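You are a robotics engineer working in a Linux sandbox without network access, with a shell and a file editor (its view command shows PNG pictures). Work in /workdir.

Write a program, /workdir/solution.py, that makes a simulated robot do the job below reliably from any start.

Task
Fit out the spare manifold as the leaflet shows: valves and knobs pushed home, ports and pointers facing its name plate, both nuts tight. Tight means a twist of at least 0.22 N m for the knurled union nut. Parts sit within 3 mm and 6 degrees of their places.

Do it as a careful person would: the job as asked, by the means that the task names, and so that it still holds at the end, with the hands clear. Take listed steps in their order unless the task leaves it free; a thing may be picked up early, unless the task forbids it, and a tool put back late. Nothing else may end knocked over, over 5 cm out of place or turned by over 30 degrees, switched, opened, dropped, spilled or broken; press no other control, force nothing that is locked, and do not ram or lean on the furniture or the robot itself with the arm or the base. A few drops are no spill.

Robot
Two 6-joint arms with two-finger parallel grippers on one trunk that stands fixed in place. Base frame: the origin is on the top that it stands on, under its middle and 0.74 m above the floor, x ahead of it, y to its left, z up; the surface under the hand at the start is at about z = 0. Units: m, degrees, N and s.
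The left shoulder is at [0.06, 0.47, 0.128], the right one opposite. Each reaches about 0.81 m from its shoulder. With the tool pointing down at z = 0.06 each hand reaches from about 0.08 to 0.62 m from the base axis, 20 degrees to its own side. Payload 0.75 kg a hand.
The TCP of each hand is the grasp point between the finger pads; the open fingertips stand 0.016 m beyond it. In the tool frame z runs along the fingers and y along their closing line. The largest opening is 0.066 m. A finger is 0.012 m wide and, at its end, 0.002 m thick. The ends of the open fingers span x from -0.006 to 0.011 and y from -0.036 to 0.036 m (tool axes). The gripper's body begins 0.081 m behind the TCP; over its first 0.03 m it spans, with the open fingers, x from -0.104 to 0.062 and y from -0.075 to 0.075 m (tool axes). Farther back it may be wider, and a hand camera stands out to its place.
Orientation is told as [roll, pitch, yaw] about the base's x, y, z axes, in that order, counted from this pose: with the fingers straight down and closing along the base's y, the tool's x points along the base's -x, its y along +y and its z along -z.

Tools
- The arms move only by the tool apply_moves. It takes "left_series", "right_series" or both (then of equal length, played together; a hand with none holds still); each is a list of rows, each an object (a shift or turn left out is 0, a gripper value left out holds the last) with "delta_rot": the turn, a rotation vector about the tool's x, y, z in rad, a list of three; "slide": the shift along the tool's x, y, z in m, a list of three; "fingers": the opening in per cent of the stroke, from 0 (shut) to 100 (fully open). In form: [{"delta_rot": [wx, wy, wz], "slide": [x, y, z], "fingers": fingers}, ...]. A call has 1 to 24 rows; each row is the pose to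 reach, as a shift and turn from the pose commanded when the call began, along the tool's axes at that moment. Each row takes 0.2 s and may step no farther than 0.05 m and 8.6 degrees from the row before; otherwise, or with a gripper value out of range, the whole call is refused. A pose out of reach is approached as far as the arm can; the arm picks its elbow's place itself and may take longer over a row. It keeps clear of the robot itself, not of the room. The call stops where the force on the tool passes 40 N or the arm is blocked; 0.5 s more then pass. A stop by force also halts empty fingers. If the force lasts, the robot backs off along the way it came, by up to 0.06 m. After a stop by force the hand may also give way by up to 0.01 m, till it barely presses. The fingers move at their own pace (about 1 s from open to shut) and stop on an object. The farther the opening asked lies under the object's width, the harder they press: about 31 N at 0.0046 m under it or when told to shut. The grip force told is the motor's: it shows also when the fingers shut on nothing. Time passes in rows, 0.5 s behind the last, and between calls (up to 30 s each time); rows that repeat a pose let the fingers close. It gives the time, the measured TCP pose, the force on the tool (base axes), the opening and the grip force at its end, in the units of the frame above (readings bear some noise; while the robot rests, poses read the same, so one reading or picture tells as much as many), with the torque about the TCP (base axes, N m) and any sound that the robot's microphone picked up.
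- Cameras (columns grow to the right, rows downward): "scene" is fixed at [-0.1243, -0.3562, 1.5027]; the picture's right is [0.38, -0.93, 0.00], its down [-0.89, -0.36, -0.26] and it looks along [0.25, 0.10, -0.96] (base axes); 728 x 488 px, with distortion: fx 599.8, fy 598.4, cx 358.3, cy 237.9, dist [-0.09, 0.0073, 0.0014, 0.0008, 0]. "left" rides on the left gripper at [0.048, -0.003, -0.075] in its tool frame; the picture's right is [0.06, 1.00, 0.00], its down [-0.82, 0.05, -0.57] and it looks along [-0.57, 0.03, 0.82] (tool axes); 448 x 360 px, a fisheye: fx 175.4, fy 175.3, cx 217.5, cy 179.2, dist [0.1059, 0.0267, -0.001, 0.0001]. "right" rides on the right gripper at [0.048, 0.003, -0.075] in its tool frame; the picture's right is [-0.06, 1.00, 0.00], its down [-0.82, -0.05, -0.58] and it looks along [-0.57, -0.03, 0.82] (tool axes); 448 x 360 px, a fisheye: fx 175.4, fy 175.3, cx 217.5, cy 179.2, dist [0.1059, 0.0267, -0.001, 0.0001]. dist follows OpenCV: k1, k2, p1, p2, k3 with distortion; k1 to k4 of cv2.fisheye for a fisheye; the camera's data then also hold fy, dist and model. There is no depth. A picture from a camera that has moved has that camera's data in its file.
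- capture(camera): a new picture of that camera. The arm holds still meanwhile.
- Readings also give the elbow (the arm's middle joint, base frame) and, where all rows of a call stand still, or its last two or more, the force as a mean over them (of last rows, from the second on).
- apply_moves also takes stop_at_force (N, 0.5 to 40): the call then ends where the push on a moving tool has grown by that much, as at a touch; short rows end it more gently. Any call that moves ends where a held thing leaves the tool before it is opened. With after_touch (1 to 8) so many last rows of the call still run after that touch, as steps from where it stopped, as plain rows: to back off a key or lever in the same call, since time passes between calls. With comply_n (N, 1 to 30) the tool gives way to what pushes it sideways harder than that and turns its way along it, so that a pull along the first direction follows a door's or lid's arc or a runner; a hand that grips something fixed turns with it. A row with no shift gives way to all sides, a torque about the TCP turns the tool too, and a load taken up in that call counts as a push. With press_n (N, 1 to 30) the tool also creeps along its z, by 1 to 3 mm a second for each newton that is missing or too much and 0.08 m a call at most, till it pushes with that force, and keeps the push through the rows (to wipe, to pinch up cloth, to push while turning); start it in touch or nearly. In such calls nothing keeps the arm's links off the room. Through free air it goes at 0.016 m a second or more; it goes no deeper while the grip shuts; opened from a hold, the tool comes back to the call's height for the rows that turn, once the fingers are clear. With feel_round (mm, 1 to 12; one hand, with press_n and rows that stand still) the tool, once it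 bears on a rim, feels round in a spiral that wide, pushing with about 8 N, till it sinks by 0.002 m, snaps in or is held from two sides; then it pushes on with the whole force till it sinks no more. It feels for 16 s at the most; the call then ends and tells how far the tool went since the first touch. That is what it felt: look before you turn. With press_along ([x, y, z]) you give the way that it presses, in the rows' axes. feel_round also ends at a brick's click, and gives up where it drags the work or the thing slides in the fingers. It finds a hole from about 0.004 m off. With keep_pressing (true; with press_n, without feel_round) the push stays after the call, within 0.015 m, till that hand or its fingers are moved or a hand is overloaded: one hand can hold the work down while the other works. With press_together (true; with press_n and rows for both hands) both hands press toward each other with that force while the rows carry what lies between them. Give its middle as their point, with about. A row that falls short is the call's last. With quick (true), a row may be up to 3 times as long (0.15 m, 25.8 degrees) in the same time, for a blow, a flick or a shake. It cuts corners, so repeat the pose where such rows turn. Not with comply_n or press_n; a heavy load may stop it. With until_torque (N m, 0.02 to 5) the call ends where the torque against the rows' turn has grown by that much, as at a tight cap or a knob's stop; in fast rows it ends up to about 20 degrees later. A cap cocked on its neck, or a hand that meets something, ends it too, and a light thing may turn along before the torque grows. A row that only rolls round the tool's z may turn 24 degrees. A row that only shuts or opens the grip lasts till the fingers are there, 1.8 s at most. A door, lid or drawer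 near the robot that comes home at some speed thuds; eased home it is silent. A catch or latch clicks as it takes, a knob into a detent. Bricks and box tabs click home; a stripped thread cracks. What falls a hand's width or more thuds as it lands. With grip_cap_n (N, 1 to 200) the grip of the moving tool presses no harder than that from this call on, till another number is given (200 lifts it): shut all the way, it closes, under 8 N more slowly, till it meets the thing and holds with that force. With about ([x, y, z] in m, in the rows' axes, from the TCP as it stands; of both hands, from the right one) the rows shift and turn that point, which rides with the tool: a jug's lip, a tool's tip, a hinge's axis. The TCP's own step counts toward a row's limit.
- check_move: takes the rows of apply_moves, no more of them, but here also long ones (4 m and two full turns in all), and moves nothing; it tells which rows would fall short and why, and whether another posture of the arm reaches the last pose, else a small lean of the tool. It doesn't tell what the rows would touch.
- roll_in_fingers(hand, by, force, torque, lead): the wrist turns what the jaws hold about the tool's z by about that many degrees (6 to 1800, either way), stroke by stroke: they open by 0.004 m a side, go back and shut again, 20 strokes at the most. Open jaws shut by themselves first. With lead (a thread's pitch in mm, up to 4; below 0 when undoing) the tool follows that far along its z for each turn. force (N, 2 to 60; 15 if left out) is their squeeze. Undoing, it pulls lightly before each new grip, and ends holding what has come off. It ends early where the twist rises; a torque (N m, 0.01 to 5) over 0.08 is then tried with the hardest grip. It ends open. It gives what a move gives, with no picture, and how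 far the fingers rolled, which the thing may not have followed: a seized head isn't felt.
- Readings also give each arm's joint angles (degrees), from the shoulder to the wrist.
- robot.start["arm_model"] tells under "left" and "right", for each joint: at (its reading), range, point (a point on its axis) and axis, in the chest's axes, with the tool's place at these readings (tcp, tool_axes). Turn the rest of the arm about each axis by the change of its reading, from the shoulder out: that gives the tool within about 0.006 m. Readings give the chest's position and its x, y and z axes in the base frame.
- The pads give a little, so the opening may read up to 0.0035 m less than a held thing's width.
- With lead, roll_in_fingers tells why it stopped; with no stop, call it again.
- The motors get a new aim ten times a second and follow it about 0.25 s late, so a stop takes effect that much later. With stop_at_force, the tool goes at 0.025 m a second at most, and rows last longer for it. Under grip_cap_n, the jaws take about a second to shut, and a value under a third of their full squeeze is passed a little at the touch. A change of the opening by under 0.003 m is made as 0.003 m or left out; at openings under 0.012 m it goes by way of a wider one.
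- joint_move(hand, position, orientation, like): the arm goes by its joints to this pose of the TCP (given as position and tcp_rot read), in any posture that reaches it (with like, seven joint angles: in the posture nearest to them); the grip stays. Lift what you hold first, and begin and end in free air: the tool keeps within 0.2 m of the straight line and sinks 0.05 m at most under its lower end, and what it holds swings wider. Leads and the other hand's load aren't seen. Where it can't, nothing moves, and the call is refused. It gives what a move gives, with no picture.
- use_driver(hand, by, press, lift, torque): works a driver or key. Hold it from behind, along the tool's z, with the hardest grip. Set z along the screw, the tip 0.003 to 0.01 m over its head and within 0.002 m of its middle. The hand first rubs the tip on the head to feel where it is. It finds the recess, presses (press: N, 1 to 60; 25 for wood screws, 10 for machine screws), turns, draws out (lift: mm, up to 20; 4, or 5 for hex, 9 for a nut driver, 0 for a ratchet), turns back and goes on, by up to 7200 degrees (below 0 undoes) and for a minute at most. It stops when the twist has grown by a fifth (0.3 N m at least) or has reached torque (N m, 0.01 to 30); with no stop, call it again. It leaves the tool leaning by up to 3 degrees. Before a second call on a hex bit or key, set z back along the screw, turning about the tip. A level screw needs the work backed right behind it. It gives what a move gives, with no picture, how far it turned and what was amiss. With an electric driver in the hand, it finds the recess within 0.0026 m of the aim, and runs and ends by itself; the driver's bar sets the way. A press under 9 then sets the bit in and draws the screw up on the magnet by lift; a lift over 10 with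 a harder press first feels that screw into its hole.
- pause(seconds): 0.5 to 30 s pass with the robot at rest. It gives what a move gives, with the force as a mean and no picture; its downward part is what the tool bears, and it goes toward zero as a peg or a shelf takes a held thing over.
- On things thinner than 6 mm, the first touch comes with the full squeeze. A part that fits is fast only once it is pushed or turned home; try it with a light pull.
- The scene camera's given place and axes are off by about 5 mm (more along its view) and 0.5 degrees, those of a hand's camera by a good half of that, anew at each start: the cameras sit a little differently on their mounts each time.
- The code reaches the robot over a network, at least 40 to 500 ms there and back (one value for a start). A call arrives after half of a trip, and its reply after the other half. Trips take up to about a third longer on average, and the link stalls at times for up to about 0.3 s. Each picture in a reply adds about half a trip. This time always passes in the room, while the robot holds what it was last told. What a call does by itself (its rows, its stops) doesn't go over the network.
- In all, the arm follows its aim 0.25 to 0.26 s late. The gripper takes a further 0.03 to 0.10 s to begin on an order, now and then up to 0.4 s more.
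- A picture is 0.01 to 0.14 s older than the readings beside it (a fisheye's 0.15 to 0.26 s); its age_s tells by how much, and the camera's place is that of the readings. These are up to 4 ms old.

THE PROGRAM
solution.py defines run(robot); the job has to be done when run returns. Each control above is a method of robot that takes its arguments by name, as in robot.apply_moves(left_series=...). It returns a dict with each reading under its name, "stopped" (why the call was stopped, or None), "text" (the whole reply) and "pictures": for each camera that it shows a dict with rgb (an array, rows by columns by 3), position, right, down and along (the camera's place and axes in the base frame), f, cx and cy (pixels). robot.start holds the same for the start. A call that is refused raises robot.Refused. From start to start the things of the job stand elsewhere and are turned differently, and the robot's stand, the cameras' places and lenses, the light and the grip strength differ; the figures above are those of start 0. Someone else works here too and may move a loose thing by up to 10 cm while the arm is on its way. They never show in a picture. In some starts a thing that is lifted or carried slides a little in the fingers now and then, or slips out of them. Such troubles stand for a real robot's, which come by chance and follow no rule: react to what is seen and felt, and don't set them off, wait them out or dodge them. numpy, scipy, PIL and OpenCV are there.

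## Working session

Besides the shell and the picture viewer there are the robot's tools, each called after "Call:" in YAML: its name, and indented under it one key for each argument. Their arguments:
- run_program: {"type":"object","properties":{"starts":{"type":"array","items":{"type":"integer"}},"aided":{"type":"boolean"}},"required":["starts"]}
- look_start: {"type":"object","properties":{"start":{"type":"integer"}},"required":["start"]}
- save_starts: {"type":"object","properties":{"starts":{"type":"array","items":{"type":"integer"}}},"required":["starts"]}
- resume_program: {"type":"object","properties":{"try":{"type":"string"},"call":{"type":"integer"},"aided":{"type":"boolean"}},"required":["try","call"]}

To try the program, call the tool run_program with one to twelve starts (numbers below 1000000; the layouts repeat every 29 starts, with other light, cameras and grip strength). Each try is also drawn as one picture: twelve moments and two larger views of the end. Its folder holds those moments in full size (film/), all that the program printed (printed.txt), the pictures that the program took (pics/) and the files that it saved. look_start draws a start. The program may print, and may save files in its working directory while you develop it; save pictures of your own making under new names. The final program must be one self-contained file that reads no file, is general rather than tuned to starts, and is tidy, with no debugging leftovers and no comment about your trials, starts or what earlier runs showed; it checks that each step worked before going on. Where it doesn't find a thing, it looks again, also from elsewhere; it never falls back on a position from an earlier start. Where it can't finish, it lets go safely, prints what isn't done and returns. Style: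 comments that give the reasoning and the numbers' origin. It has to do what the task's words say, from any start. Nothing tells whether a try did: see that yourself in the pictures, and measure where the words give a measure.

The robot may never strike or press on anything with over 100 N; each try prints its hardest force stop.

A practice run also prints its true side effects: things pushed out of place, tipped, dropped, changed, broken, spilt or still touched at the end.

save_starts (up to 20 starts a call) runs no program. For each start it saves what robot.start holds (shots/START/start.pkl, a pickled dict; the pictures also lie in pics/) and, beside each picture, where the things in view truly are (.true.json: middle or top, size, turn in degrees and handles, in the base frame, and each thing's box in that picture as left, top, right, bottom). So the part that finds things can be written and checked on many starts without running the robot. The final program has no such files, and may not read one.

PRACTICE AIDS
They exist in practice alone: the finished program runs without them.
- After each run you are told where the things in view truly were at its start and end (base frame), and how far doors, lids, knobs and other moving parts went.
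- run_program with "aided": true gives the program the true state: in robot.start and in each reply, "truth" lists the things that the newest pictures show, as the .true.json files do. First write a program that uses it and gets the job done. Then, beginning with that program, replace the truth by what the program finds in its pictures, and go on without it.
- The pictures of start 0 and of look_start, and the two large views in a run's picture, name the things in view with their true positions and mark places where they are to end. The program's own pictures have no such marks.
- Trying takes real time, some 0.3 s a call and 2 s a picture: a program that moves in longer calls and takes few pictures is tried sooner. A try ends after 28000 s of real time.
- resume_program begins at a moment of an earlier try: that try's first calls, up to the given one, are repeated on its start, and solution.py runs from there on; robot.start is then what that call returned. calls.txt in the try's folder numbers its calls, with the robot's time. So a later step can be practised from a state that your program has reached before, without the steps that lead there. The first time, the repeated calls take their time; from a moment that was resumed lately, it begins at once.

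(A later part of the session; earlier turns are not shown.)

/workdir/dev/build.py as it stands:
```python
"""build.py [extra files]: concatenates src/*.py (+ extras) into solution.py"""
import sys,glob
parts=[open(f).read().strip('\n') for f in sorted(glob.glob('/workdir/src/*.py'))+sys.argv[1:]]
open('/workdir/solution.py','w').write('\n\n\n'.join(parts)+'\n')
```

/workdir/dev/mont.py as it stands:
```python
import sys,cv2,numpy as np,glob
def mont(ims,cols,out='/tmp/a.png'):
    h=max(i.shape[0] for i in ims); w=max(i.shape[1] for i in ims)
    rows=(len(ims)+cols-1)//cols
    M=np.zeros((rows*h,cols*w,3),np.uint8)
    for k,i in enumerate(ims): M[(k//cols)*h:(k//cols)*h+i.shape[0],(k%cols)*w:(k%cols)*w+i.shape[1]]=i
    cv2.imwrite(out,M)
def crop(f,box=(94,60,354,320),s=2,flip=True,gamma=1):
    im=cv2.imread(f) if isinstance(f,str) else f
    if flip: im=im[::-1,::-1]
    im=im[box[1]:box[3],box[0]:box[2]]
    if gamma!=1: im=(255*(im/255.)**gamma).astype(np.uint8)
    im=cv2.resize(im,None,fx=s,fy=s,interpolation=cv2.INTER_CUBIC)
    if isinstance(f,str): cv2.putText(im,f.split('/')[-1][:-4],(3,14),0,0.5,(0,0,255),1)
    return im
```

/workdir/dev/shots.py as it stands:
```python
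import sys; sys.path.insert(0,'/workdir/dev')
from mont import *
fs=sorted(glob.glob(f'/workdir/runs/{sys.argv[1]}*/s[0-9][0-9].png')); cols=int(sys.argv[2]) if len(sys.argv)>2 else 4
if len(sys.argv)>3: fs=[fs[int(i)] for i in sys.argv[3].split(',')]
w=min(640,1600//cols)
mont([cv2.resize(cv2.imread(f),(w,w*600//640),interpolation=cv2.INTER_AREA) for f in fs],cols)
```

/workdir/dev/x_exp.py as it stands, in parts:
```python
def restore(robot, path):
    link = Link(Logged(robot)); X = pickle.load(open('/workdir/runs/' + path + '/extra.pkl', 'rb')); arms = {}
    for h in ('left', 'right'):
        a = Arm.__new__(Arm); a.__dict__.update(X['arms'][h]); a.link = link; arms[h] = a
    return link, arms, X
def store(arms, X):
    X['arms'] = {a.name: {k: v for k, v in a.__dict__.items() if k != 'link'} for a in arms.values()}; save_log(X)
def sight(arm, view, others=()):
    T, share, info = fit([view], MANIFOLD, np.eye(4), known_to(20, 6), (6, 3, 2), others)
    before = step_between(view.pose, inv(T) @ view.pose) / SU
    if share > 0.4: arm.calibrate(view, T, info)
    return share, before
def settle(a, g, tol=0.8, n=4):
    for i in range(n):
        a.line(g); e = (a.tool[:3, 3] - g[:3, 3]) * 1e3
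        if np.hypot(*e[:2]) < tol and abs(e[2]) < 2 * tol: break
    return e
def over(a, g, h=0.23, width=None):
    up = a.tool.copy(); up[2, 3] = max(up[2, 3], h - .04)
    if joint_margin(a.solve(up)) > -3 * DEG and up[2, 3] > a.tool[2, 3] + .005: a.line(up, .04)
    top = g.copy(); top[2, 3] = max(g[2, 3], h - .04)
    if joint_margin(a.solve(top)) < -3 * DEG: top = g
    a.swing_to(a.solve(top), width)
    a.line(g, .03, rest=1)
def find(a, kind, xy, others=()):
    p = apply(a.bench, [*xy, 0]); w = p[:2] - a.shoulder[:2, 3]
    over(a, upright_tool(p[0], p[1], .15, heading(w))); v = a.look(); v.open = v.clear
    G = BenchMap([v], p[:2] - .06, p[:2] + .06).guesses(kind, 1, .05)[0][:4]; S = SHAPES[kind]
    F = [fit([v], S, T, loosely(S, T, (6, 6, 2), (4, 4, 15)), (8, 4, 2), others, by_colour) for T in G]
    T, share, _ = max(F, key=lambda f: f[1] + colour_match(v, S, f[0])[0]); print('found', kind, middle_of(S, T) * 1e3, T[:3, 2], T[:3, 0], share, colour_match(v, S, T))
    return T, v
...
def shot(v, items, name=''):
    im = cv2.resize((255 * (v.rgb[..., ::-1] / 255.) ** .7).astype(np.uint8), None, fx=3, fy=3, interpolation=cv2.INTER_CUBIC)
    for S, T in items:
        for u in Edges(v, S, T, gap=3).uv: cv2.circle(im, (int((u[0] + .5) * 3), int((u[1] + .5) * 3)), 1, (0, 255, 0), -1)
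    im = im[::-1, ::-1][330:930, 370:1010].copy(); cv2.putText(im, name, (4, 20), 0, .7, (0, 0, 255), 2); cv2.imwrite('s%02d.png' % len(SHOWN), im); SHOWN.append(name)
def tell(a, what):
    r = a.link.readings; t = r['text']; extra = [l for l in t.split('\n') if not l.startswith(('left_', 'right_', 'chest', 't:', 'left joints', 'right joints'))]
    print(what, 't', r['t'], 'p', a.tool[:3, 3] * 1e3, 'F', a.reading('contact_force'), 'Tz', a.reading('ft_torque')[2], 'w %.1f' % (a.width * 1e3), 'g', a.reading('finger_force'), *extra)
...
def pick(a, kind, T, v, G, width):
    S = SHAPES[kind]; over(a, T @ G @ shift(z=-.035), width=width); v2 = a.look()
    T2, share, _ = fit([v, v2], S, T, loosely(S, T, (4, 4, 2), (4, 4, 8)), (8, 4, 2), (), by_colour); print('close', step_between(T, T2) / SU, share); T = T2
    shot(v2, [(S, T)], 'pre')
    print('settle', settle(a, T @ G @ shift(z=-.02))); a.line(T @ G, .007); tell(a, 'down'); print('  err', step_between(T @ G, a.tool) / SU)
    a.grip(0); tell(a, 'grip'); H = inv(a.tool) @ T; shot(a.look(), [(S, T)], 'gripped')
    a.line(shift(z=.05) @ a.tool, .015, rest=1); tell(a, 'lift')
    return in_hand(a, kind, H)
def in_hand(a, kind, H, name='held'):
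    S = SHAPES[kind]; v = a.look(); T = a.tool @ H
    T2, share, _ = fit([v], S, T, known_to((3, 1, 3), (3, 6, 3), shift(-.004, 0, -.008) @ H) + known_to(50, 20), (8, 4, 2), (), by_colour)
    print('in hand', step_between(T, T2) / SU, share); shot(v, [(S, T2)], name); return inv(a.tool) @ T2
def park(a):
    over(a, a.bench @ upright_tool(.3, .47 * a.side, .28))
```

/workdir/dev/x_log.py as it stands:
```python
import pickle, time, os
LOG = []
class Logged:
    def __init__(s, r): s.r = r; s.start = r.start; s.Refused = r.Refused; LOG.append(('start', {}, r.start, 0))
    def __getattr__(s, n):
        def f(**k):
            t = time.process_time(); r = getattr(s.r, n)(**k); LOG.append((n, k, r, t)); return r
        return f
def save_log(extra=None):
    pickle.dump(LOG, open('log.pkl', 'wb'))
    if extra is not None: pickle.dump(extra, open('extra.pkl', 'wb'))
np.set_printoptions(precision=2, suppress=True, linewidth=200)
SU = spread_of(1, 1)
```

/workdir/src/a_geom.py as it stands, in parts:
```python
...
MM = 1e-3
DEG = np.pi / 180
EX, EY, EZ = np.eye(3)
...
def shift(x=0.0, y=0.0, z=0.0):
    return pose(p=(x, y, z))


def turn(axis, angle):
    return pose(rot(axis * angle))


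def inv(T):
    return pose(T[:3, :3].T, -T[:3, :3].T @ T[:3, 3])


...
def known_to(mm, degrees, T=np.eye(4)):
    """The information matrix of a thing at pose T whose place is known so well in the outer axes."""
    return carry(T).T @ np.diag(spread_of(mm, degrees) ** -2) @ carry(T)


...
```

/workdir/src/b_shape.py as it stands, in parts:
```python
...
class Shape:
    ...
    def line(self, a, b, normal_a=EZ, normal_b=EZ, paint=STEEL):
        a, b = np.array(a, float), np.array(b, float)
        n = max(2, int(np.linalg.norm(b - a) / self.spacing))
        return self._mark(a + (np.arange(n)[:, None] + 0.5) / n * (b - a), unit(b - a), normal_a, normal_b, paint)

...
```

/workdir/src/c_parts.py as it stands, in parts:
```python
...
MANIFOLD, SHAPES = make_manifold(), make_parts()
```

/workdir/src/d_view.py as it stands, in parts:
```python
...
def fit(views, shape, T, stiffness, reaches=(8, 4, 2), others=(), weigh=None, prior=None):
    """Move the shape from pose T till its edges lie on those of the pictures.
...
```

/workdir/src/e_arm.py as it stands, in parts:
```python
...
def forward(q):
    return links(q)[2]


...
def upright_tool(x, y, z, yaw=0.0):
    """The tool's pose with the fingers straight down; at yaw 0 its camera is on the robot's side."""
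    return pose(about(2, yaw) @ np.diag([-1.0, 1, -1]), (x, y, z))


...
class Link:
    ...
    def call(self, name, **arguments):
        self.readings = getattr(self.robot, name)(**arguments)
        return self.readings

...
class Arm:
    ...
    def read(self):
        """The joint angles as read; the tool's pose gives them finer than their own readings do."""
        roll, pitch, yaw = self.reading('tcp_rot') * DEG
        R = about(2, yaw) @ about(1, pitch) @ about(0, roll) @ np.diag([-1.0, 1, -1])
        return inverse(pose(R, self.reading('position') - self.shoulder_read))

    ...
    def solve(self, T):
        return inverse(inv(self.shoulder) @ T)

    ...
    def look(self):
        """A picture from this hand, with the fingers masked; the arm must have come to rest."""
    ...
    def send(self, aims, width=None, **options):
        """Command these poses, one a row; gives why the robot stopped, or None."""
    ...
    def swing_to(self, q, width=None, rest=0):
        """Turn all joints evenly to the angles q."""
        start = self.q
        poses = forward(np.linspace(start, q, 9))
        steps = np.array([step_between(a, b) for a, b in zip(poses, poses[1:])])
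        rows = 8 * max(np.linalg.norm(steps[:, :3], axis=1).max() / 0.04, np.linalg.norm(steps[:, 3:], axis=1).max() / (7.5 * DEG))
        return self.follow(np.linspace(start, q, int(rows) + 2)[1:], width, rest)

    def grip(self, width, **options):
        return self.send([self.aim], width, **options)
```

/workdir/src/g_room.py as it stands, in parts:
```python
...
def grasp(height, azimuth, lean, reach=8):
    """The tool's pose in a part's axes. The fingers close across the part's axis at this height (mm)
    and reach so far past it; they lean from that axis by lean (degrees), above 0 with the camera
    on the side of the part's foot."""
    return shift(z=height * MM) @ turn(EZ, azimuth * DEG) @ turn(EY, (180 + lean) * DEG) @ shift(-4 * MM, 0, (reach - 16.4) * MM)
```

Call:
resume_program:
  try: "008_start0"
  call: 149

```text
start 0: the program ran to its end; ended at 240 s after 56 calls; force stops 0; side effects: none; picture: runs/010_start0/film.png
truly, at the start (base frame, m): centring ring middle [0.174, 0.233, 0.006], turned -80.0 degrees; hose nipple middle [0.201, -0.023, 0.01], turned -122.0 degrees; centring ring middle [0.275, 0.083, 0.007], turned 16.0 degrees; blanking plug middle [0.085, 0.103, 0.02], turned -26.0 degrees; manifold y valve middle [0.069, -0.17, 0.015], turned 123.0 degrees; cream stem knob middle [0.124, 0.162, 0.012], turned -118.0 degrees; manifold y valve middle [0.204, -0.577, 0.015], turned -45.0 degrees; cream stem knob middle [0.389, 0.33, 0.012], turned 123.0 degrees; manifold y valve middle [0.207, -0.201, 0.018], turned 165.0 degrees; cream stem knob middle [0.507, 0.038, 0.012], turned 167.0 degrees; manifold y valve middle [0.362, -0.586, 0.015], turned -92.0 degrees; cream stem knob middle [0.172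, -0.099, 0.012], turned 115.0 degrees; knurled union nut middle [0.338, -0.183, 0.016], turned 8.0 degrees; knurled union nut middle [0.44, -0.037, 0.013], turned 34.0 degrees; fittings board middle [0.335, 0.17, 0.015], turned -90.0 degrees; valve board middle [0.335, -0.435, 0.011], turned -90.0 degrees
truly, at the end (base frame, m): centring ring middle [0.174, 0.233, 0.006], turned -80.0 degrees; hose nipple middle [0.201, -0.023, 0.01], turned -122.0 degrees; centring ring middle [0.275, 0.083, 0.007], turned 16.0 degrees; blanking plug middle [0.085, 0.103, 0.02], turned -26.0 degrees; manifold y valve middle [0.262, -0.152, 0.106], turned -90.0 degrees; cream stem knob middle [0.275, -0.151, 0.144], turned -89.0 degrees; manifold y valve middle [0.204, -0.577, 0.015], turned -45.0 degrees; cream stem knob middle [0.389, 0.33, 0.012], turned 123.0 degrees; manifold y valve middle [0.207, -0.201, 0.018], turned 165.0 degrees; cream stem knob middle [0.507, 0.038, 0.012], turned 167.0 degrees; manifold y valve middle [0.362, -0.586, 0.015], turned -92.0 degrees; cream stem knob middle [0.172, -0.099, 0.012], turned 115.0 degrees; knurled union nut middle [0.338, -0.183, 0.016], turned 8.0 degrees; knurled union nut middle [0.44, -0.037, 0.013], turned 34.0 degrees; black thumb nut middle [0.285, 0.494, 0.124], turned -90.0 degrees; black thumb nut middle [0.285, 0.406, 0.124], turned -90.0 degrees
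t at 41 N
lift t 189.8 p [-164.71  295.44   72.3 ] F [ 1.6 -1.  -8. ] Tz 0.04 w 27.6 g 30.7 stops so far: 1, the hardest at 41 N
in hand [-2.64  1.66 -0.01 -0.67 -0.57 -1.09] 0.7477216810970814
(np.float64(0.6248685028888762), array([-0.28, -1.02,  2.56,  0.43, -0.53,  0.23]))
in hand [ 1.12 -1.42  0.48  0.8   1.16  0.84] 0.647262343776159
over t 196.0 p [  2.35 -28.57 184.96] F [ 12.7 -18.1  -1.9] Tz -0.35 w 27.6 g 30.9 stops so far: 1, the hardest at 41 N
[-0.51  0.1  -2.49]
calls 29
z17 t 203.4 p [  4.92 -25.49 178.81] F [ 1.7 -1.3  4.2] Tz -0.32 w 27.6 g 31.0 stops so far: 1, the hardest at 41 N
     part [  0.63 -32.29 165.42]
z12 t 204.4 p [  4.08 -25.88 176.95] F [ 0.  -0.9  5.9] Tz 0.32 w 27.6 g 31.2 stops so far: 1, the hardest at 41 N
     part [ -0.33 -32.78 163.65]
z8 t 205.4 p [  3.61 -25.52 171.48] F [ 1.7 -2.9  8.9] Tz -0.11 w 27.6 g 30.8 stops so far: 1, the hardest at 41 N
     part [ -0.84 -32.35 158.15]
z4 t 206.4 p [  3.71 -25.48 163.84] F [ 8.7 -9.1 10.2] Tz -0.43 w 27.6 g 31.0 stops so far: 1, the hardest at 41 N
     part [ -0.86 -32.38 150.6 ]
in hand [-0.62  1.22 -0.44 -0.43 -0.4  -1.3 ] 0.45936932525427826
calls 34
final [-1.03  0.06  6.29 -0.68 -0.6  -0.91] 0.5308029951318544
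(np.float64(0.7531309085825102), array([-0.48,  0.11,  0.75, -0.04,  0.35,  0.11]))
knob [ 0.8   0.47  0.79  0.12  1.34 -0.19] 0.7381638733186299
[-0.18  0.76 -1.56]
grip t 225.1 p [ -1.63 -30.15 170.68] F [-0.7 -0.4  5.4] Tz -0.04 w 27.6 g 30.8 stops so far: 1, the hardest at 41 N
turned t 229.7 p [  3.13 -31.4  171.43] F [-7.5 -9.4 -1.9] Tz 0.07 w 27.6 g 31.4 stops so far: 1, the hardest at 41 N
press 6 t 232.0 p [  4.24 -30.62 170.44] F [-2.7 -1.8 13.2] Tz 0.01 w 27.6 g 31.7 stops so far: 1, the hardest at 41 N
    part [  0.93 -32.03 150.88]
press 10 t 234.2 p [  4.35 -30.52 170.15] F [-2.1 -1.1 14.7] Tz 0.01 w 27.6 g 31.1 stops so far: 1, the hardest at 41 N
    part [  1.04 -31.9  150.59]
press 14 t 236.4 p [  4.25 -30.36 165.06] F [ 0.3  1.  22.4] Tz 0.0 w 27.6 g 30.8 heard: snap stops so far: 1, the hardest at 41 N
    part [  0.97 -31.7  145.49]
eased t 237.2 p [  4.53 -30.91 165.75] F [ -6.4  -8.8 -11.9] Tz 0.03 w 27.6 g 31.1 stops so far: 1, the hardest at 41 N
open t 238.2 p [  4.43 -30.7  166.46] F [-4.5 -5.4 -5.8] Tz 0.05 w 44.6 g 0.1 stops so far: 1, the hardest at 41 N
up t 239.6 p [  5.9  -29.13 197.5 ] F [ 0.6  1.4 -6.4] Tz -0.07 w 44.6 g 0.0 stops so far: 1, the hardest at 41 N
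knob [-0.81 -1.04  1.5   0.99  0.03  0.54] 0.7442112179152471
```

```bash
cd /workdir; python dev/shots.py 010 5
```

```text
(no output)
```

View /tmp/a.png

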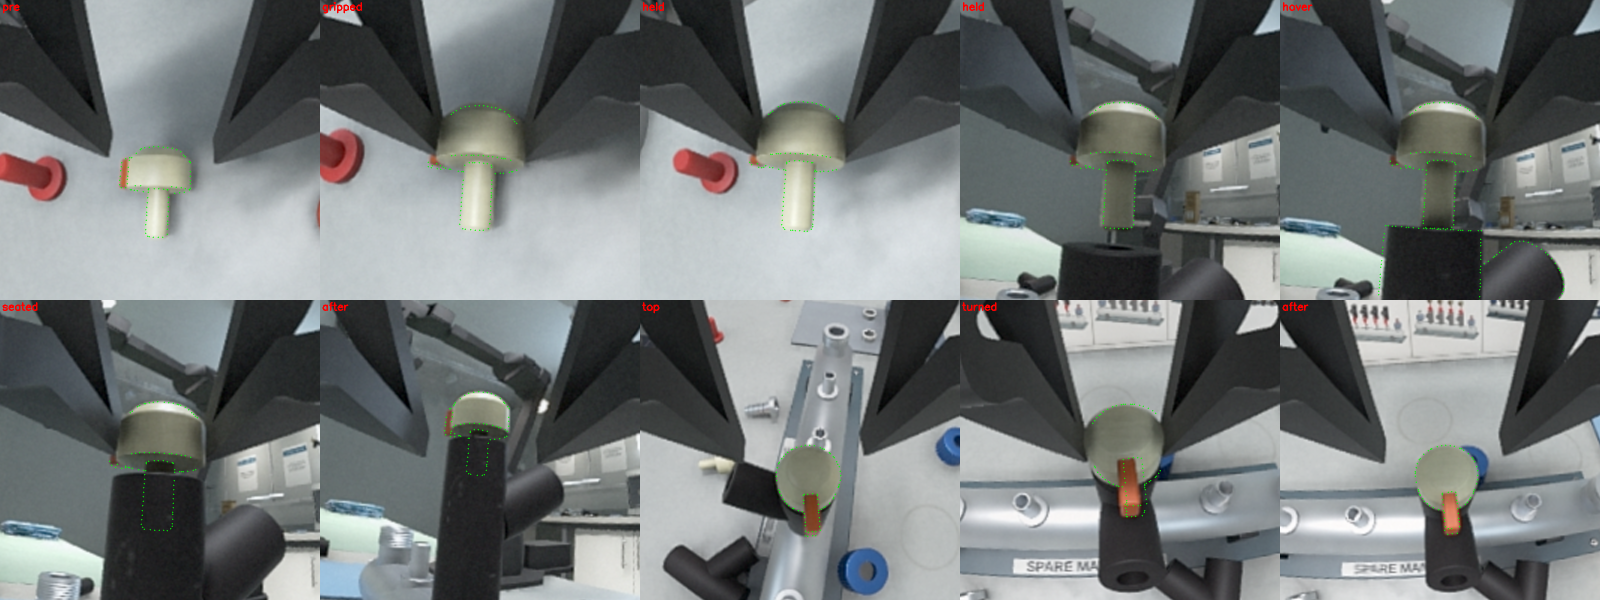

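```bash
cd /workdir
cat > dev/x5.py <<'E'
def put(a, kind, H, goal, zs, others, width):
    S = SHAPES[kind]
    over(a, shift(z=zs[0] * MM + .015) @ goal @ inv(H)); v = a.look(); print(sight(a, v, [(S, a.tool @ H)] + others)); H = in_hand(a, kind, H)
    print(settle(a, shift(z=zs[0] * MM) @ goal @ inv(H), .6, 6)); a.link.call('pause', seconds=.5); v = a.look(); shot(v, [(MANIFOLD, np.eye(4)), (S, a.tool @ H)], 'hover')
    for z in zs[1:]:
        a.line(shift(z=z * MM) @ goal @ inv(H), .007, rest=1); tell(a, 'z%d' % z); print('     part', (a.tool @ H)[:3, 3] * 1e3)
    H = in_hand(a, kind, H, 'seated')
    if width is None: return H
    a.grip(width); a.line(a.tool @ shift(z=-.035), .015, rest=2); v = a.look(); print(sight(a, v, [(S, goal)]))
    T2, share, _ = fit([v], S, goal, known_to((1, 1, 3), (3, 3, 15)), (6, 3, 2), (), by_colour); print('final', kind, T2[:3, 3] * 1e3, T2[:3, 2], share); shot(v, [(S, T2)], 'after')
    return T2
def top_grasp(a, T, goal, h, reach):
    G = min([grasp(h, az, 0, reach) for az in range(0, 360, 10)], key=lambda G: abs(a.solve(T @ G)[5]))
    return G, min([goal @ turn(EZ, y * DEG) for y in range(0, 360, 10)], key=lambda g: abs(a.solve(g @ G)[5]))
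def run(robot):
    link, arms, X = restore(robot, '010_start0'); a = arms['right']
    try:
        park(a); a = arms['left']
        T, v = find(a, 'ring', (.181, .237)); G, goal = top_grasp(a, T, shift(0, .1621, .092), 0, 4)
        H = pick(a, 'ring', T, v, G, .038); X['ring'] = R = put(a, 'ring', H, goal, (9, 4, 1, -2), [], .034)
        T, v = find(a, 'plug', (.091, .109)); G, goal = top_grasp(a, T, shift(0, .1621, .094), 25, 8)
        H = pick(a, 'plug', T, v, G, .03); X['plug'] = R = put(a, 'plug', H, goal, (9, 4, 1, -2), [(SHAPES['ring'], R)], .028)
        park(a); a = arms['right']
        T, v = find(a, 'nut', (.344, -.18)); G, goal = top_grasp(a, T, shift(0, .1621, .09), 17, 8)
        X['H'] = pick(a, 'nut', T, v, G, .054); X['goal'] = goal; print('calls', len(LOG) - 1)
    finally:
        store(arms, X)
E
sed -i "s/if not l.startswith(('left_',/if not l.startswith(('stops so', 'left_',/" dev/x_exp.py; python dev/build.py dev/x_log.py dev/x_exp.py dev/x5.py; tail -1 runs/010_start0/calls.txt
```

```text
205 239.7 s capture
```

Call:
resume_program:
  try: "010_start0"
  call: 205

```text
start 0: the program ran to its end; ended at 321 s after 83 calls; force stops 0; side effects: mf nut0 is still touched; picture: runs/011_start0/film.png
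truly, at the start (base frame, m): centring ring middle [0.174, 0.233, 0.006], turned -80.0 degrees; hose nipple middle [0.201, -0.023, 0.01], turned -122.0 degrees; centring ring middle [0.275, 0.083, 0.007], turned 16.0 degrees; blanking plug middle [0.085, 0.103, 0.02], turned -26.0 degrees; manifold y valve middle [0.069, -0.17, 0.015], turned 123.0 degrees; cream stem knob middle [0.124, 0.162, 0.012], turned -118.0 degrees; manifold y valve middle [0.204, -0.577, 0.015], turned -45.0 degrees; cream stem knob middle [0.389, 0.33, 0.012], turned 123.0 degrees; manifold y valve middle [0.207, -0.201, 0.018], turned 165.0 degrees; cream stem knob middle [0.507, 0.038, 0.012], turned 167.0 degrees; manifold y valve middle [0.362, -0.586, 0.015], turned -92.0 degrees; cream stem knob middle [0.172, -0.099, 0.012], turned 115.0 degrees; knurled union nut middle [0.338, -0.183, 0.016], turned 8.0 degrees; knurled union nut middle [0.44, -0.037, 0.013], turned 34.0 degrees; fittings board middle [0.335, 0.17, 0.015], turned -90.0 degrees; valve board middle [0.335, -0.435, 0.011], turned -90.0 degrees
truly, at the end (base frame, m): centring ring middle [0.28, 0.042, 0.092], turned -71.0 degrees; hose nipple middle [0.201, -0.023, 0.01], turned -122.0 degrees; centring ring middle [0.275, 0.083, 0.007], turned 16.0 degrees; blanking plug middle [0.28, 0.042, 0.114], turned 5.0 degrees; manifold y valve middle [0.262, -0.152, 0.106], turned -90.0 degrees; cream stem knob middle [0.275, -0.151, 0.144], turned -89.0 degrees; manifold y valve middle [0.204, -0.577, 0.015], turned -45.0 degrees; cream stem knob middle [0.389, 0.33, 0.012], turned 123.0 degrees; manifold y valve middle [0.207, -0.201, 0.018], turned 165.0 degrees; cream stem knob middle [0.507, 0.038, 0.012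], turned 167.0 degrees; manifold y valve middle [0.362, -0.586, 0.015], turned -92.0 degrees; cream stem knob middle [0.172, -0.099, 0.012], turned 115.0 degrees; knurled union nut middle [0.338, -0.182, 0.062], turned 8.0 degrees; knurled union nut middle [0.44, -0.037, 0.013], turned 34.0 degrees; black thumb nut middle [0.285, 0.494, 0.124], turned -90.0 degrees; black thumb nut middle [0.285, 0.406, 0.124], turned -90.0 degrees
 hand [ 0.09 -0.05 -0.03  0.63  0.22 -0.  ] 0.698370682002416
[-0.5  -0.31  0.11]
z4 t 265.2 p [  1.8  157.47 108.43] F [-1.6  1.3  1.7] Tz -0.01 w 24.3 g 31.0
     part [ -0.06 161.31  97.25]
z1 t 266.2 p [  2.3  157.77 107.34] F [ 0.6 -1.4  4.7] Tz 0.03 w 24.3 g 31.1
     part [  0.42 161.62  96.17]
z-2 t 267.1 p [  2.1  157.87 106.63] F [ 2.3 -2.6 12.2] Tz 0.0 w 24.3 g 30.9
     part [  0.25 161.71  95.45]
in hand [-0.   -0.   -0.04 -0.04 -0.5   0.01] 0.7543559447227113
(np.float64(0.7594941664181794), array([-1.  , -0.11,  0.79,  0.11,  0.29,  0.01]))
final ring [  0.14 161.76  93.17] [0. 0. 1.] 0.8162927225246978
found plug [-194.83  223.92   20.07] [0.01 0.01 1.  ] [ 1.   -0.   -0.01] 0.7705390995082149 (np.float32(0.93165135), np.float64(1.0))
close [ 0.17 -0.32 -0.1  -0.76  0.03  0.01] 0.7274863914250208
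settle [-0.21 -0.69  0.85]
down t 281.4 p [-194.34  219.78   34.09] F [-0.3 -2.6  5. ] Tz 0.06 w 30.4 g 0.1
  err [-0.43  0.23 -0.63 -0.07  0.1   0.01]
grip t 282.4 p [-194.73  219.87   32.79] F [-0.6 -1.7  7.9] Tz -0.02 w 12.5 g 31.3
lift t 284.1 p [-194.03  219.34   79.66] F [ 1.8 -0.5 -6.5] Tz 0.0 w 12.5 g 30.9
in hand [ 0.1  -0.79  0.66 -0.45 -0.52  0.01] 0.5980226636170711
(np.float64(0.7651616064241988), array([-0.77,  0.4 ,  0.14,  0.08,  0.12,  0.11]))
in hand [-0.01  0.35 -0.03  0.64  0.15 -0.  ] 0.5532336402528455
[-0.4  -0.02 -0.76]
z4 t 295.8 p [  1.66 158.69 130.53] F [ 3.1 -5.1  4.8] Tz -0.01 w 12.5 g 31.0
     part [ -0.16 161.89  98.41]
z1 t 296.8 p [  1.36 159.09 127.43] F [-3.7  8.6 -2.1] Tz 0.0 w 12.5 g 30.8
     part [ -0.49 162.34  95.32]
z-2 t 297.8 p [  1.36 158.99 127.13] F [-1.5  3.2  4.9] Tz -0.01 w 12.5 g 30.9
     part [ -0.48 162.24  95.02]
in hand [ 0.46  1.27  1.66 -0.05 -0.78  0.02] 0.5311038382006832
(np.float64(0.7608004047116915), array([-1.8 ,  0.71,  0.45,  0.11,  0.41,  0.12]))
final plug [ -0.3  161.84  93.37] [-0.01  0.01  1.  ] 0.646779852965466
found nut [ 58.33 -62.73  15.66] [0.15 0.   0.99] [ 0.99 -0.   -0.15] 0.7946305227432543 (np.float32(0.85238445), np.float64(1.0))
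close [-0.78 -0.1   1.27  0.61  1.23 -0.27] 0.7969285207076531
settle [-0.38 -0.56 -1.21]
down t 318.3 p [ 63.76 -59.41  32.28] F [2.9 0.9 5.5] Tz 0.06 w 53.6 g 0.1
  err [-0.67  0.89 -3.12 -0.18 -0.1   0.15]
grip t 319.4 p [ 63.47 -59.13  30.88] F [ 5.3  3.5 10. ] Tz 0.04 w 38.8 g 31.3
lift t 321.2 p [ 64.31 -59.59  76.52] F [ 0.1 -0.9 -7.8] Tz -0.05 w 38.8 g 30.5
in hand [-0.92  1.17  0.69 -0.04  0.31 -0.18] 0.7269531563595591
calls 83
```

```bash
cd /workdir; head -22 runs/011*/printed.txt; python dev/shots.py 011 7
```

```text
found ring [-105.77  353.57    6.68] [ 0.   -0.02  1.  ] [ 1.  0. -0.] 0.8648178834620036 (np.float32(0.8133945), np.float64(1.0))
close [ 0.24 -0.07 -0.49 -0.48 -0.29 -0.01] 0.8309677755139951
settle [0.01 0.31 0.11]
down t 253.5 p [-104.15  349.07   18.15] F [-0.7 -0.6  6. ] Tz 0.02 w 37.4 g 0.1
  err [-0.54 -0.16  0.39 -0.07 -0.11  0.21]
grip t 254.5 p [-104.25  349.16   17.76] F [ 0.2 -0.6  4.8] Tz 0.04 w 24.3 g 30.5
lift t 256.2 p [-103.4   347.4    69.12] F [ 1.8 -0.7 -7.1] Tz -0.07 w 24.3 g 31.5
in hand [-0.06 -0.15  0.44 -1.41  0.24  0.01] 0.7004664393044852
(np.float64(0.7573510696849399), array([-1.23,  4.01,  0.3 ,  1.13,  0.44,  0.04]))
in hand [ 0.09 -0.05 -0.03  0.63  0.22 -0.  ] 0.698370682002416
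[-0.5  -0.31  0.11]
z4 t 265.2 p [  1.8  157.47 108.43] F [-1.6  1.3  1.7] Tz -0.01 w 24.3 g 31.0
     part [ -0.06 161.31  97.25]
z1 t 266.2 p [  2.3  157.77 107.34] F [ 0.6 -1.4  4.7] Tz 0.03 w 24.3 g 31.1
     part [  0.42 161.62  96.17]
z-2 t 267.1 p [  2.1  157.87 106.63] F [ 2.3 -2.6 12.2] Tz 0.0 w 24.3 g 30.9
     part [  0.25 161.71  95.45]
in hand [-0.   -0.   -0.04 -0.04 -0.5   0.01] 0.7543559447227113
(np.float64(0.7594941664181794), array([-1.  , -0.11,  0.79,  0.11,  0.29,  0.01]))
final ring [  0.14 161.76  93.17] [0. 0. 1.] 0.8162927225246978
found plug [-194.83  223.92   20.07] [0.01 0.01 1.  ] [ 1.   -0.   -0.01] 0.7705390995082149 (np.float32(0.93165135), np.float64(1.0))
close [ 0.17 -0.32 -0.1  -0.76  0.03  0.01] 0.7274863914250208
```

View /tmp/a.png

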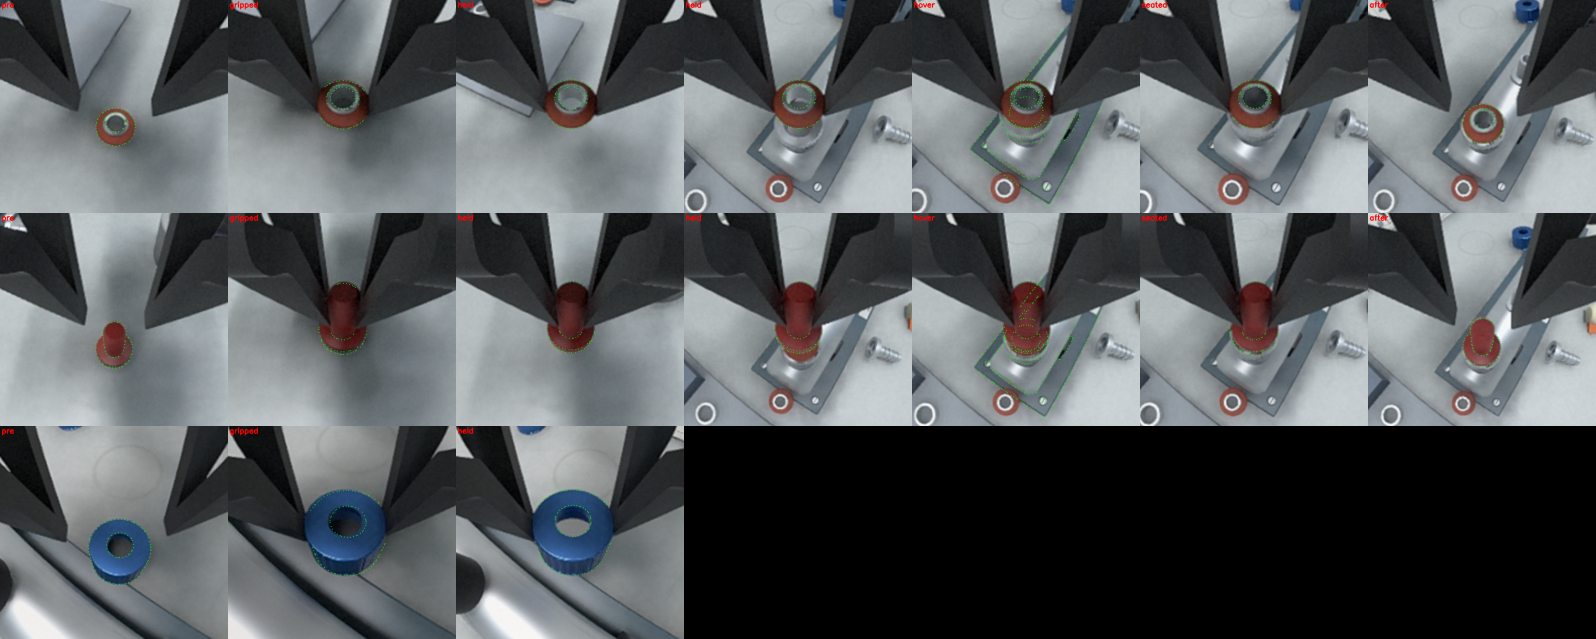

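```bash
cd /workdir
python - <<'E'
s=open('dev/x5.py').read(); a=s.index('def run(')
s=s[:a]+'''def run(robot):
    link, arms, X = restore(robot, '011_start0'); a = arms['right']; S = SHAPES['nut']; H = X['H']; goal = X['goal']; others = [(SHAPES['plug'], X['plug'])]
    try:
        a.line(shift(z=.07) @ a.tool @ shift(z=0), .03)
        a.swing_to(a.solve(shift(y=-.04, z=.055) @ goal @ inv(H))); a.line(shift(z=.049) @ goal @ inv(H), rest=2)
        v = a.look(); print(a.q / DEG, sight(a, v, [(S, a.tool @ H)] + others)); H = in_hand(a, 'nut', H)
        print(settle(a, shift(z=.026) @ goal @ inv(H), .6, 6)); link.call('pause', seconds=.5); v = a.look(); shot(v, others + [(S, a.tool @ H)], 'hover')
        for z in (18, 10, 4, 0, -3, -6):
            a.line(shift(z=z * MM) @ goal @ inv(H), .007, rest=2); tell(a, 'z%d' % z); print('     part', (a.tool @ H)[:3, 3] * 1e3)
        H = in_hand(a, 'nut', H, 'seated'); X['H'] = H; print('calls', len(LOG) - 1)
        for k in range(4):
            r = link.call('roll_in_fingers', hand='right', by=720, force=15, torque=.35, lead=2); tell(a, 'roll'); print(a.q / DEG, r['stopped'], [k for k in r if k[:4] not in ('left', 'righ')])
            link.call('pause', seconds=.5); v = a.look(); T = a.tool @ H
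            T2, share, _ = fit([v], S, T, known_to((2, 2, 4), (3, 3, 15)), (10, 6, 3, 2), (), by_colour); print('nut', T2[:3, 3] * 1e3, T2[:3, 2], share); shot(v, [(S, T2)], 'rolled')
            if 'twist' in r['text'] or r['stopped']: break
    finally:
        store(arms, X)
'''
open('dev/x6.py','w').write(s)
E
python dev/build.py dev/x_log.py dev/x_exp.py dev/x6.py; tail -1 runs/011_start0/calls.txt
```

```text
288 321.3 s capture
```

Call:
resume_program:
  try: "011_start0"
  call: 288

```text
start 0: the program ran to its end; ended at 374 s after 22 calls; force stops 0; side effects: mf nut0 is still touched; picture: runs/012_start0/film.png
truly, at the start (base frame, m): centring ring middle [0.174, 0.233, 0.006], turned -80.0 degrees; hose nipple middle [0.201, -0.023, 0.01], turned -122.0 degrees; centring ring middle [0.275, 0.083, 0.007], turned 16.0 degrees; blanking plug middle [0.085, 0.103, 0.02], turned -26.0 degrees; manifold y valve middle [0.069, -0.17, 0.015], turned 123.0 degrees; cream stem knob middle [0.124, 0.162, 0.012], turned -118.0 degrees; manifold y valve middle [0.204, -0.577, 0.015], turned -45.0 degrees; cream stem knob middle [0.389, 0.33, 0.012], turned 123.0 degrees; manifold y valve middle [0.207, -0.201, 0.018], turned 165.0 degrees; cream stem knob middle [0.507, 0.038, 0.012], turned 167.0 degrees; manifold y valve middle [0.362, -0.586, 0.015], turned -92.0 degrees; cream stem knob middle [0.172, -0.099, 0.012], turned 115.0 degrees; knurled union nut middle [0.338, -0.183, 0.016], turned 8.0 degrees; knurled union nut middle [0.44, -0.037, 0.013], turned 34.0 degrees; fittings board middle [0.335, 0.17, 0.015], turned -90.0 degrees; valve board middle [0.335, -0.435, 0.011], turned -90.0 degrees
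truly, at the end (base frame, m): centring ring middle [0.28, 0.042, 0.092], turned -75.0 degrees; hose nipple middle [0.201, -0.023, 0.01], turned -122.0 degrees; centring ring middle [0.275, 0.083, 0.007], turned 16.0 degrees; blanking plug middle [0.28, 0.042, 0.114], turned -7.0 degrees; manifold y valve middle [0.262, -0.152, 0.106], turned -90.0 degrees; cream stem knob middle [0.275, -0.151, 0.144], turned -89.0 degrees; manifold y valve middle [0.204, -0.577, 0.015], turned -45.0 degrees; cream stem knob middle [0.389, 0.33, 0.012], turned 123.0 degrees; manifold y valve middle [0.207, -0.201, 0.018], turned 165.0 degrees; cream stem knob middle [0.507, 0.038, 0.012], turned 167.0 degrees; manifold y valve middle [0.362, -0.586, 0.015], turned -92.0 degrees; cream stem knob middle [0.172, -0.099, 0.012], turned 115.0 degrees; knurled union nut middle [0.28, 0.042, 0.098], turned -114.0 degrees; knurled union nut middle [0.44, -0.037, 0.013], turned 34.0 degrees; black thumb nut middle [0.285, 0.494, 0.124], turned -90.0 degrees; black thumb nut middle [0.285, 0.406, 0.124], turned -90.0 degrees
[ 66.83  51.11  20.78  -0.19 107.4   -2.63] (np.float64(0.8171987885406635), array([-0.14, -1.01, -0.48, -0.17,  0.2 ,  0.06]))
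in hand [ 0.04  0.22 -0.08  0.53 -0.01 -0.  ] 0.5888794916370694
[-0.11 -0.05 -1.08]
z18 t 333.2 p [  0.36 165.42 135.67] F [11.2 27.4  4.4] Tz 0.0 w 38.8 g 31.0
     part [ -1.48 161.16 109.19]
z10 t 334.6 p [  2.59 165.45 127.25] F [11.8 27.8  4.5] Tz -0.04 w 38.8 g 31.2
     part [  0.78 161.28 100.75]
z4 t 335.8 p [  1.55 165.9  117.  ] F [ 9.2 22.   6.5] Tz 0.02 w 38.8 g 30.9
     part [ -0.23 161.51  90.54]
z0 t 336.9 p [  1.26 165.92 120.23] F [-2.7 -4.8 -6.7] Tz -0.03 w 38.8 g 31.2
     part [ -0.58 161.6   93.75]
z-3 t 338.1 p [  1.62 166.28 113.92] F [ 9.8 26.3  2.8] Tz -0.06 w 38.8 g 31.2
     part [ -0.16 161.99  87.44]
z-6 t 339.3 p [  1.6  166.24 113.91] F [ 8.9 23.6  5.6] Tz 0.01 w 38.8 g 30.7
     part [ -0.13 162.13  87.4 ]
in hand [-0.51 -0.46 -0.47 -6.05  6.84  0.03] 0.4078627043709364
calls 19
roll t 372.4 p [ -0.97 157.    80.15] F [-3.5 -6.   1.1] Tz 0.06 w 34.6 g 13.0 fingers rolled: 153.0 strokes: 5 stopped: the arm has no room for the strokes
[ 66.54  43.99  50.59  -0.06  84.5  170.96] the arm has no room for the strokes ['stopped', 'text', 't', 'chest position', 'chest axes', 'stops so far', 'fingers rolled', 'strokes', 'pictures']
nut [  3.33 162.93  50.99] [-0.1  -0.28  0.96] 0.172674826881202
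```

```bash
cd /workdir; python dev/shots.py 012 5
```

```text
(no output)
```

View /tmp/a.png

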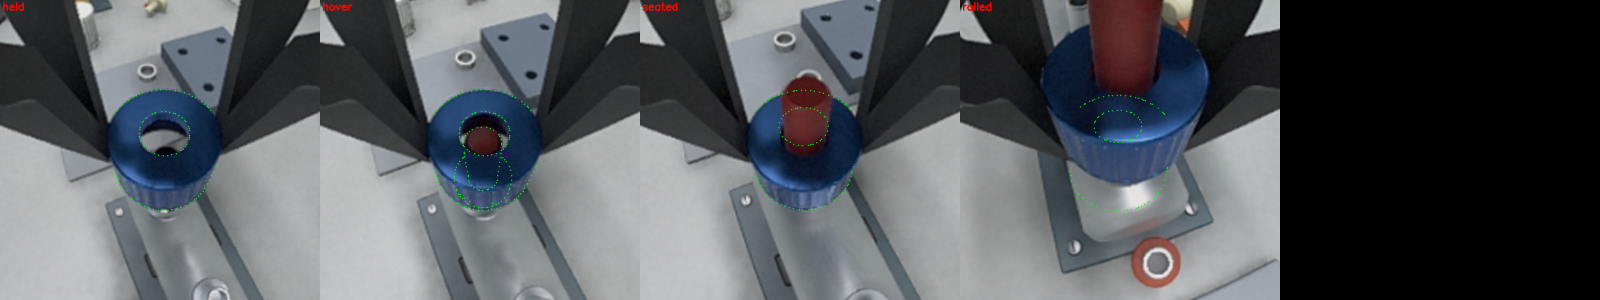

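```bash
cd /workdir
cat > dev/x7.py <<'E'
def run(robot):
    link, arms, X = restore(robot, '011_start0'); a = arms['right']; S = SHAPES['nut']; others = [(SHAPES['plug'], X['plug'])]
    try:
        a.aim = forward(a.read + a.sag); a.grip(.05); a.line(shift(z=.035) @ a.tool); a.line(shift(y=-.05, z=.03) @ a.tool); park(a); a = arms['left']
        def pose_at(z, roll):
            q = a.solve(upright_tool(0, .162, z)); q[5] = roll * DEG; return a.shoulder @ forward(q)
        def nut(T):
            v = a.look(); s = sight(a, v, others + [(S, T)])
            T2, share, _ = fit([v], S, T, known_to((1, 1, 4), (3, 3, 15)), (10, 6, 3, 2), others, by_colour); print('nut', T2[:3, 3] * 1e3, T2[:3, 2], share, s[0]); shot(v, [(S, T2)], 'nut'); return T2
        over(a, pose_at(.16, -60), width=.052); link.call('pause', seconds=.5); T = nut(shift(0, .162, .087))
        a.line(pose_at(.16, -150)); settle(a, pose_at(.135, -150)); print('calls', len(LOG) - 1)
        for k in range(7):
            settle(a, pose_at(T[2, 3] + .025, -150), 1.0); a.grip(0, grip_cap_n=12); tell(a, 'grip')
            for j in range(5):
                st = a.send([a.aim @ turn(EZ, i * 15 * DEG) for i in range(1, 5)], until_torque=.3); tell(a, '  turn %.0f' % (a.q[5] / DEG))
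                if st: break
            a.grip(.05)
            a.send([a.aim @ turn(EZ, -i * 20 * DEG) for i in range(1, int((a.q[5] / DEG + 150) / 20) + 1)]); link.call('pause', seconds=.5); T = nut(T)
            if st: break
        X['nut'] = T
    finally:
        store(arms, X)
E
python dev/build.py dev/x_log.py dev/x_exp.py dev/x7.py; sed -n '305,310p' runs/012_start0/calls.txt
```

```text
305 338.1 s apply_moves
306 339.3 s apply_moves
307 339.4 s capture
308 372.4 s roll_in_fingers
309 373.5 s pause
310 373.6 s capture
```

Call:
resume_program:
  try: "012_start0"
  call: 307

```text
start 0: the program ran to its end; ended at 444 s after 74 calls; force stops 1, the hardest at 63 N; side effects: none; picture: runs/013_start0/film.png
truly, at the start (base frame, m): centring ring middle [0.174, 0.233, 0.006], turned -80.0 degrees; hose nipple middle [0.201, -0.023, 0.01], turned -122.0 degrees; centring ring middle [0.275, 0.083, 0.007], turned 16.0 degrees; blanking plug middle [0.085, 0.103, 0.02], turned -26.0 degrees; manifold y valve middle [0.069, -0.17, 0.015], turned 123.0 degrees; cream stem knob middle [0.124, 0.162, 0.012], turned -118.0 degrees; manifold y valve middle [0.204, -0.577, 0.015], turned -45.0 degrees; cream stem knob middle [0.389, 0.33, 0.012], turned 123.0 degrees; manifold y valve middle [0.207, -0.201, 0.018], turned 165.0 degrees; cream stem knob middle [0.507, 0.038, 0.012], turned 167.0 degrees; manifold y valve middle [0.362, -0.586, 0.015], turned -92.0 degrees; cream stem knob middle [0.172, -0.099, 0.012], turned 115.0 degrees; knurled union nut middle [0.338, -0.183, 0.016], turned 8.0 degrees; knurled union nut middle [0.44, -0.037, 0.013], turned 34.0 degrees; fittings board middle [0.335, 0.17, 0.015], turned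 -90.0 degrees; valve board middle [0.335, -0.435, 0.011], turned -90.0 degrees
truly, at the end (base frame, m): hose nipple middle [0.201, -0.023, 0.01], turned -122.0 degrees; centring ring middle [0.275, 0.083, 0.007], turned 16.0 degrees; blanking plug middle [0.28, 0.042, 0.114], turned -8.0 degrees; manifold y valve middle [0.262, -0.152, 0.106], turned -90.0 degrees; cream stem knob middle [0.275, -0.151, 0.144], turned -89.0 degrees; manifold y valve middle [0.204, -0.577, 0.015], turned -45.0 degrees; cream stem knob middle [0.389, 0.33, 0.012], turned 123.0 degrees; manifold y valve middle [0.207, -0.201, 0.018], turned 165.0 degrees; cream stem knob middle [0.507, 0.038, 0.012], turned 167.0 degrees; manifold y valve middle [0.362, -0.586, 0.015], turned -92.0 degrees; cream stem knob middle [0.172, -0.099, 0.012], turned 115.0 degrees; knurled union nut middle [0.28, 0.042, 0.092], turned 21.0 degrees; knurled union nut middle [0.44, -0.037, 0.013], turned 34.0 degrees; fittings board middle [0.335, 0.17, 0.015], turned -90.0 degrees; new cartridge middle [0.275, 0.3, 0.028], turned -90.0 degrees; valve board middle [0.335, -0.435, 0.011], turned -90.0 degrees
 1.  ] 0.6693739644674684 0.8052584425712095
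grip t 380.3 p [ -0.32 160.59 111.95] F [ 1.7 -7.  -2.9] Tz -0.02 w 39.0 g 12.6
  turn -91 t 381.9 p [ -1.32 161.09 111.47] F [-1.7 -1.4 -3.5] Tz 0.06 w 39.0 g 12.3
  turn -31 t 383.4 p [ -1.23 162.19 111.37] F [-0.9  0.1 -2.4] Tz 0.06 w 39.0 g 12.7
  turn 29 t 384.8 p [ -0.14 162.89 111.26] F [ 3.7 -8.5 -0.4] Tz 0.1 w 39.0 g 12.2
  turn 89 t 386.2 p [  0.97 162.19 111.05] F [ 2.4 -6.1 -2.7] Tz 0.06 w 39.0 g 11.8
  turn 149 t 387.6 p [  0.88 161.39 111.14] F [  4.2 -11.4  -1.4] Tz 0.04 w 39.0 g 12.2
nut [ -0.34 161.83  84.17] [-0.01 -0.02  1.  ] 0.6748876954539645 0.826646353522477
grip t 397.7 p [ -0.39 162.04 108.99] F [ 1.8 -2.   8. ] Tz -0.01 w 39.1 g 10.9
  turn -90 t 399.3 p [ -0.08 161.83 108.49] F [ 2.  -3.2  8. ] Tz 0.05 w 39.1 g 10.4
  turn -30 t 400.7 p [  0.12 161.64 107.98] F [ 2.4 -4.5 10.7] Tz 0.03 w 39.1 g 11.1
  turn 30 t 402.3 p [ -0.18 161.43 107.59] F [ 0.5 -1.5  6.2] Tz 0.08 w 39.1 g 10.8
  turn 90 t 403.7 p [ -0.48 161.34 107.4 ] F [ 0.7 -3.   6.3] Tz 0.02 w 39.1 g 10.4
  turn 149 t 405.1 p [ -0.38 161.53 107.  ] F [ 0.2 -0.6  4.6] Tz 0.03 w 39.1 g 11.4
nut [ -0.51 161.88  82.63] [ 0.   -0.02  1.  ] 0.6650564499336293 0.8115016110120917
grip t 414.4 p [ -0.44 161.57 106.25] F [ 2.3 -3.8 -2.2] Tz -0.05 w 39.3 g 10.4
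  turn -91 t 415.8 p [ -0.55 161.66 106.35] F [-3.   6.  -5.5] Tz 0.04 w 39.3 g 10.1
  turn -31 t 417.2 p [ -0.54 161.77 106.55] F [-1.7  3.9 -4. ] Tz 0.06 w 39.3 g 10.7
  turn 29 t 418.6 p [ -0.45 161.87 106.45] F [-1.4  2.9 -6. ] Tz 0.08 w 39.3 g 10.7
  turn 88 t 420.4 p [ -3.03 160.36 106.26] F [-0.7  0.3 -2.7] Tz 0.25 w 39.3 g 10.6
  turn 149 t 421.8 p [ -2.36 163.26 106.08] F [ 1.6 -2.5 -0.1] Tz 0.08 w 39.1 g 10.5
nut [ -0.02 162.03  81.4 ] [-0.01 -0.02  1.  ] 0.6641876583076655 0.8146223102821876
grip t 430.6 p [ -0.16 162.57 105.39] F [ 2.9 -4.9  4.5] Tz 0.01 w 39.3 g 11.2
  turn -92 t 432.8 p [  3.93 164.07 105.47] F [-3.8 10.2  1. ] Tz 0.26 w 39.1 g 10.7
  turn -31 t 434.2 p [  0.66 161.27 105.67] F [-2.1  0.3  0.6] Tz 0.07 w 39.1 g 9.8
  turn 28 t 435.9 p [ -0.17 164.26 105.51] F [-5.3 11.6 -0.1] Tz 0.34 w 39.5 g 11.3
  turn 89 t 437.9 p [  7.41 165.98 105.26] F [ 4.2 -1.2  5.5] Tz 0.15 w 37.0 g 11.0
  turn 123 t 439.4 p [ 16.96 160.52 107.23] F [ 1.6 -3.8  0.5] Tz 0.07 w 29.6 g 7.6 stopped in row 3 (left hand): the torque grew by the amount asked; the commanded pose is now the measured one
nut [ -0.21 162.03  81.45] [0.01 0.03 1.  ] 0.82648522828084 0.6059448650853524
```

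```bash
cd /workdir; head -12 runs/013*/printed.txt;  python dev/shots.py 013 6
```

```text
nut [  0.18 161.79  86.88] [0.02 0.   1.  ] 0.6636504492705603 0.6639028214355508
calls 14
grip t 363.9 p [ -0.31 162.04 110.71] F [-4.4  8.3  0.7] Tz -0.01 w 39.1 g 11.8
  turn -90 t 365.3 p [  0.09 161.84 110.42] F [-0.1 -1.3  2.6] Tz 0.04 w 39.1 g 11.7
  turn -30 t 366.7 p [  0.19 161.54 110.02] F [-5.   9.7  0.5] Tz 0.02 w 39.1 g 11.3
  turn 29 t 368.1 p [ -0.3  161.24 109.82] F [-1.9  2.7  0.2] Tz 0.04 w 39.1 g 12.0
  turn 90 t 369.5 p [ -0.41 161.44 109.43] F [-0.8  0.8  1.7] Tz 0.04 w 39.1 g 11.7
  turn 149 t 370.9 p [ -0.31 161.94 109.13] F [-0.8  3.4  0.6] Tz 0.06 w 39.1 g 11.6
nut [ -0.22 161.96  85.75] [-0.   -0.02  1.  ] 0.6693739644674684 0.8052584425712095
grip t 380.3 p [ -0.32 160.59 111.95] F [ 1.7 -7.  -2.9] Tz -0.02 w 39.0 g 12.6
  turn -91 t 381.9 p [ -1.32 161.09 111.47] F [-1.7 -1.4 -3.5] Tz 0.06 w 39.0 g 12.3
  turn -31 t 383.4 p [ -1.23 162.19 111.37] F [-0.9  0.1 -2.4] Tz 0.06 w 39.0 g 12.7
```

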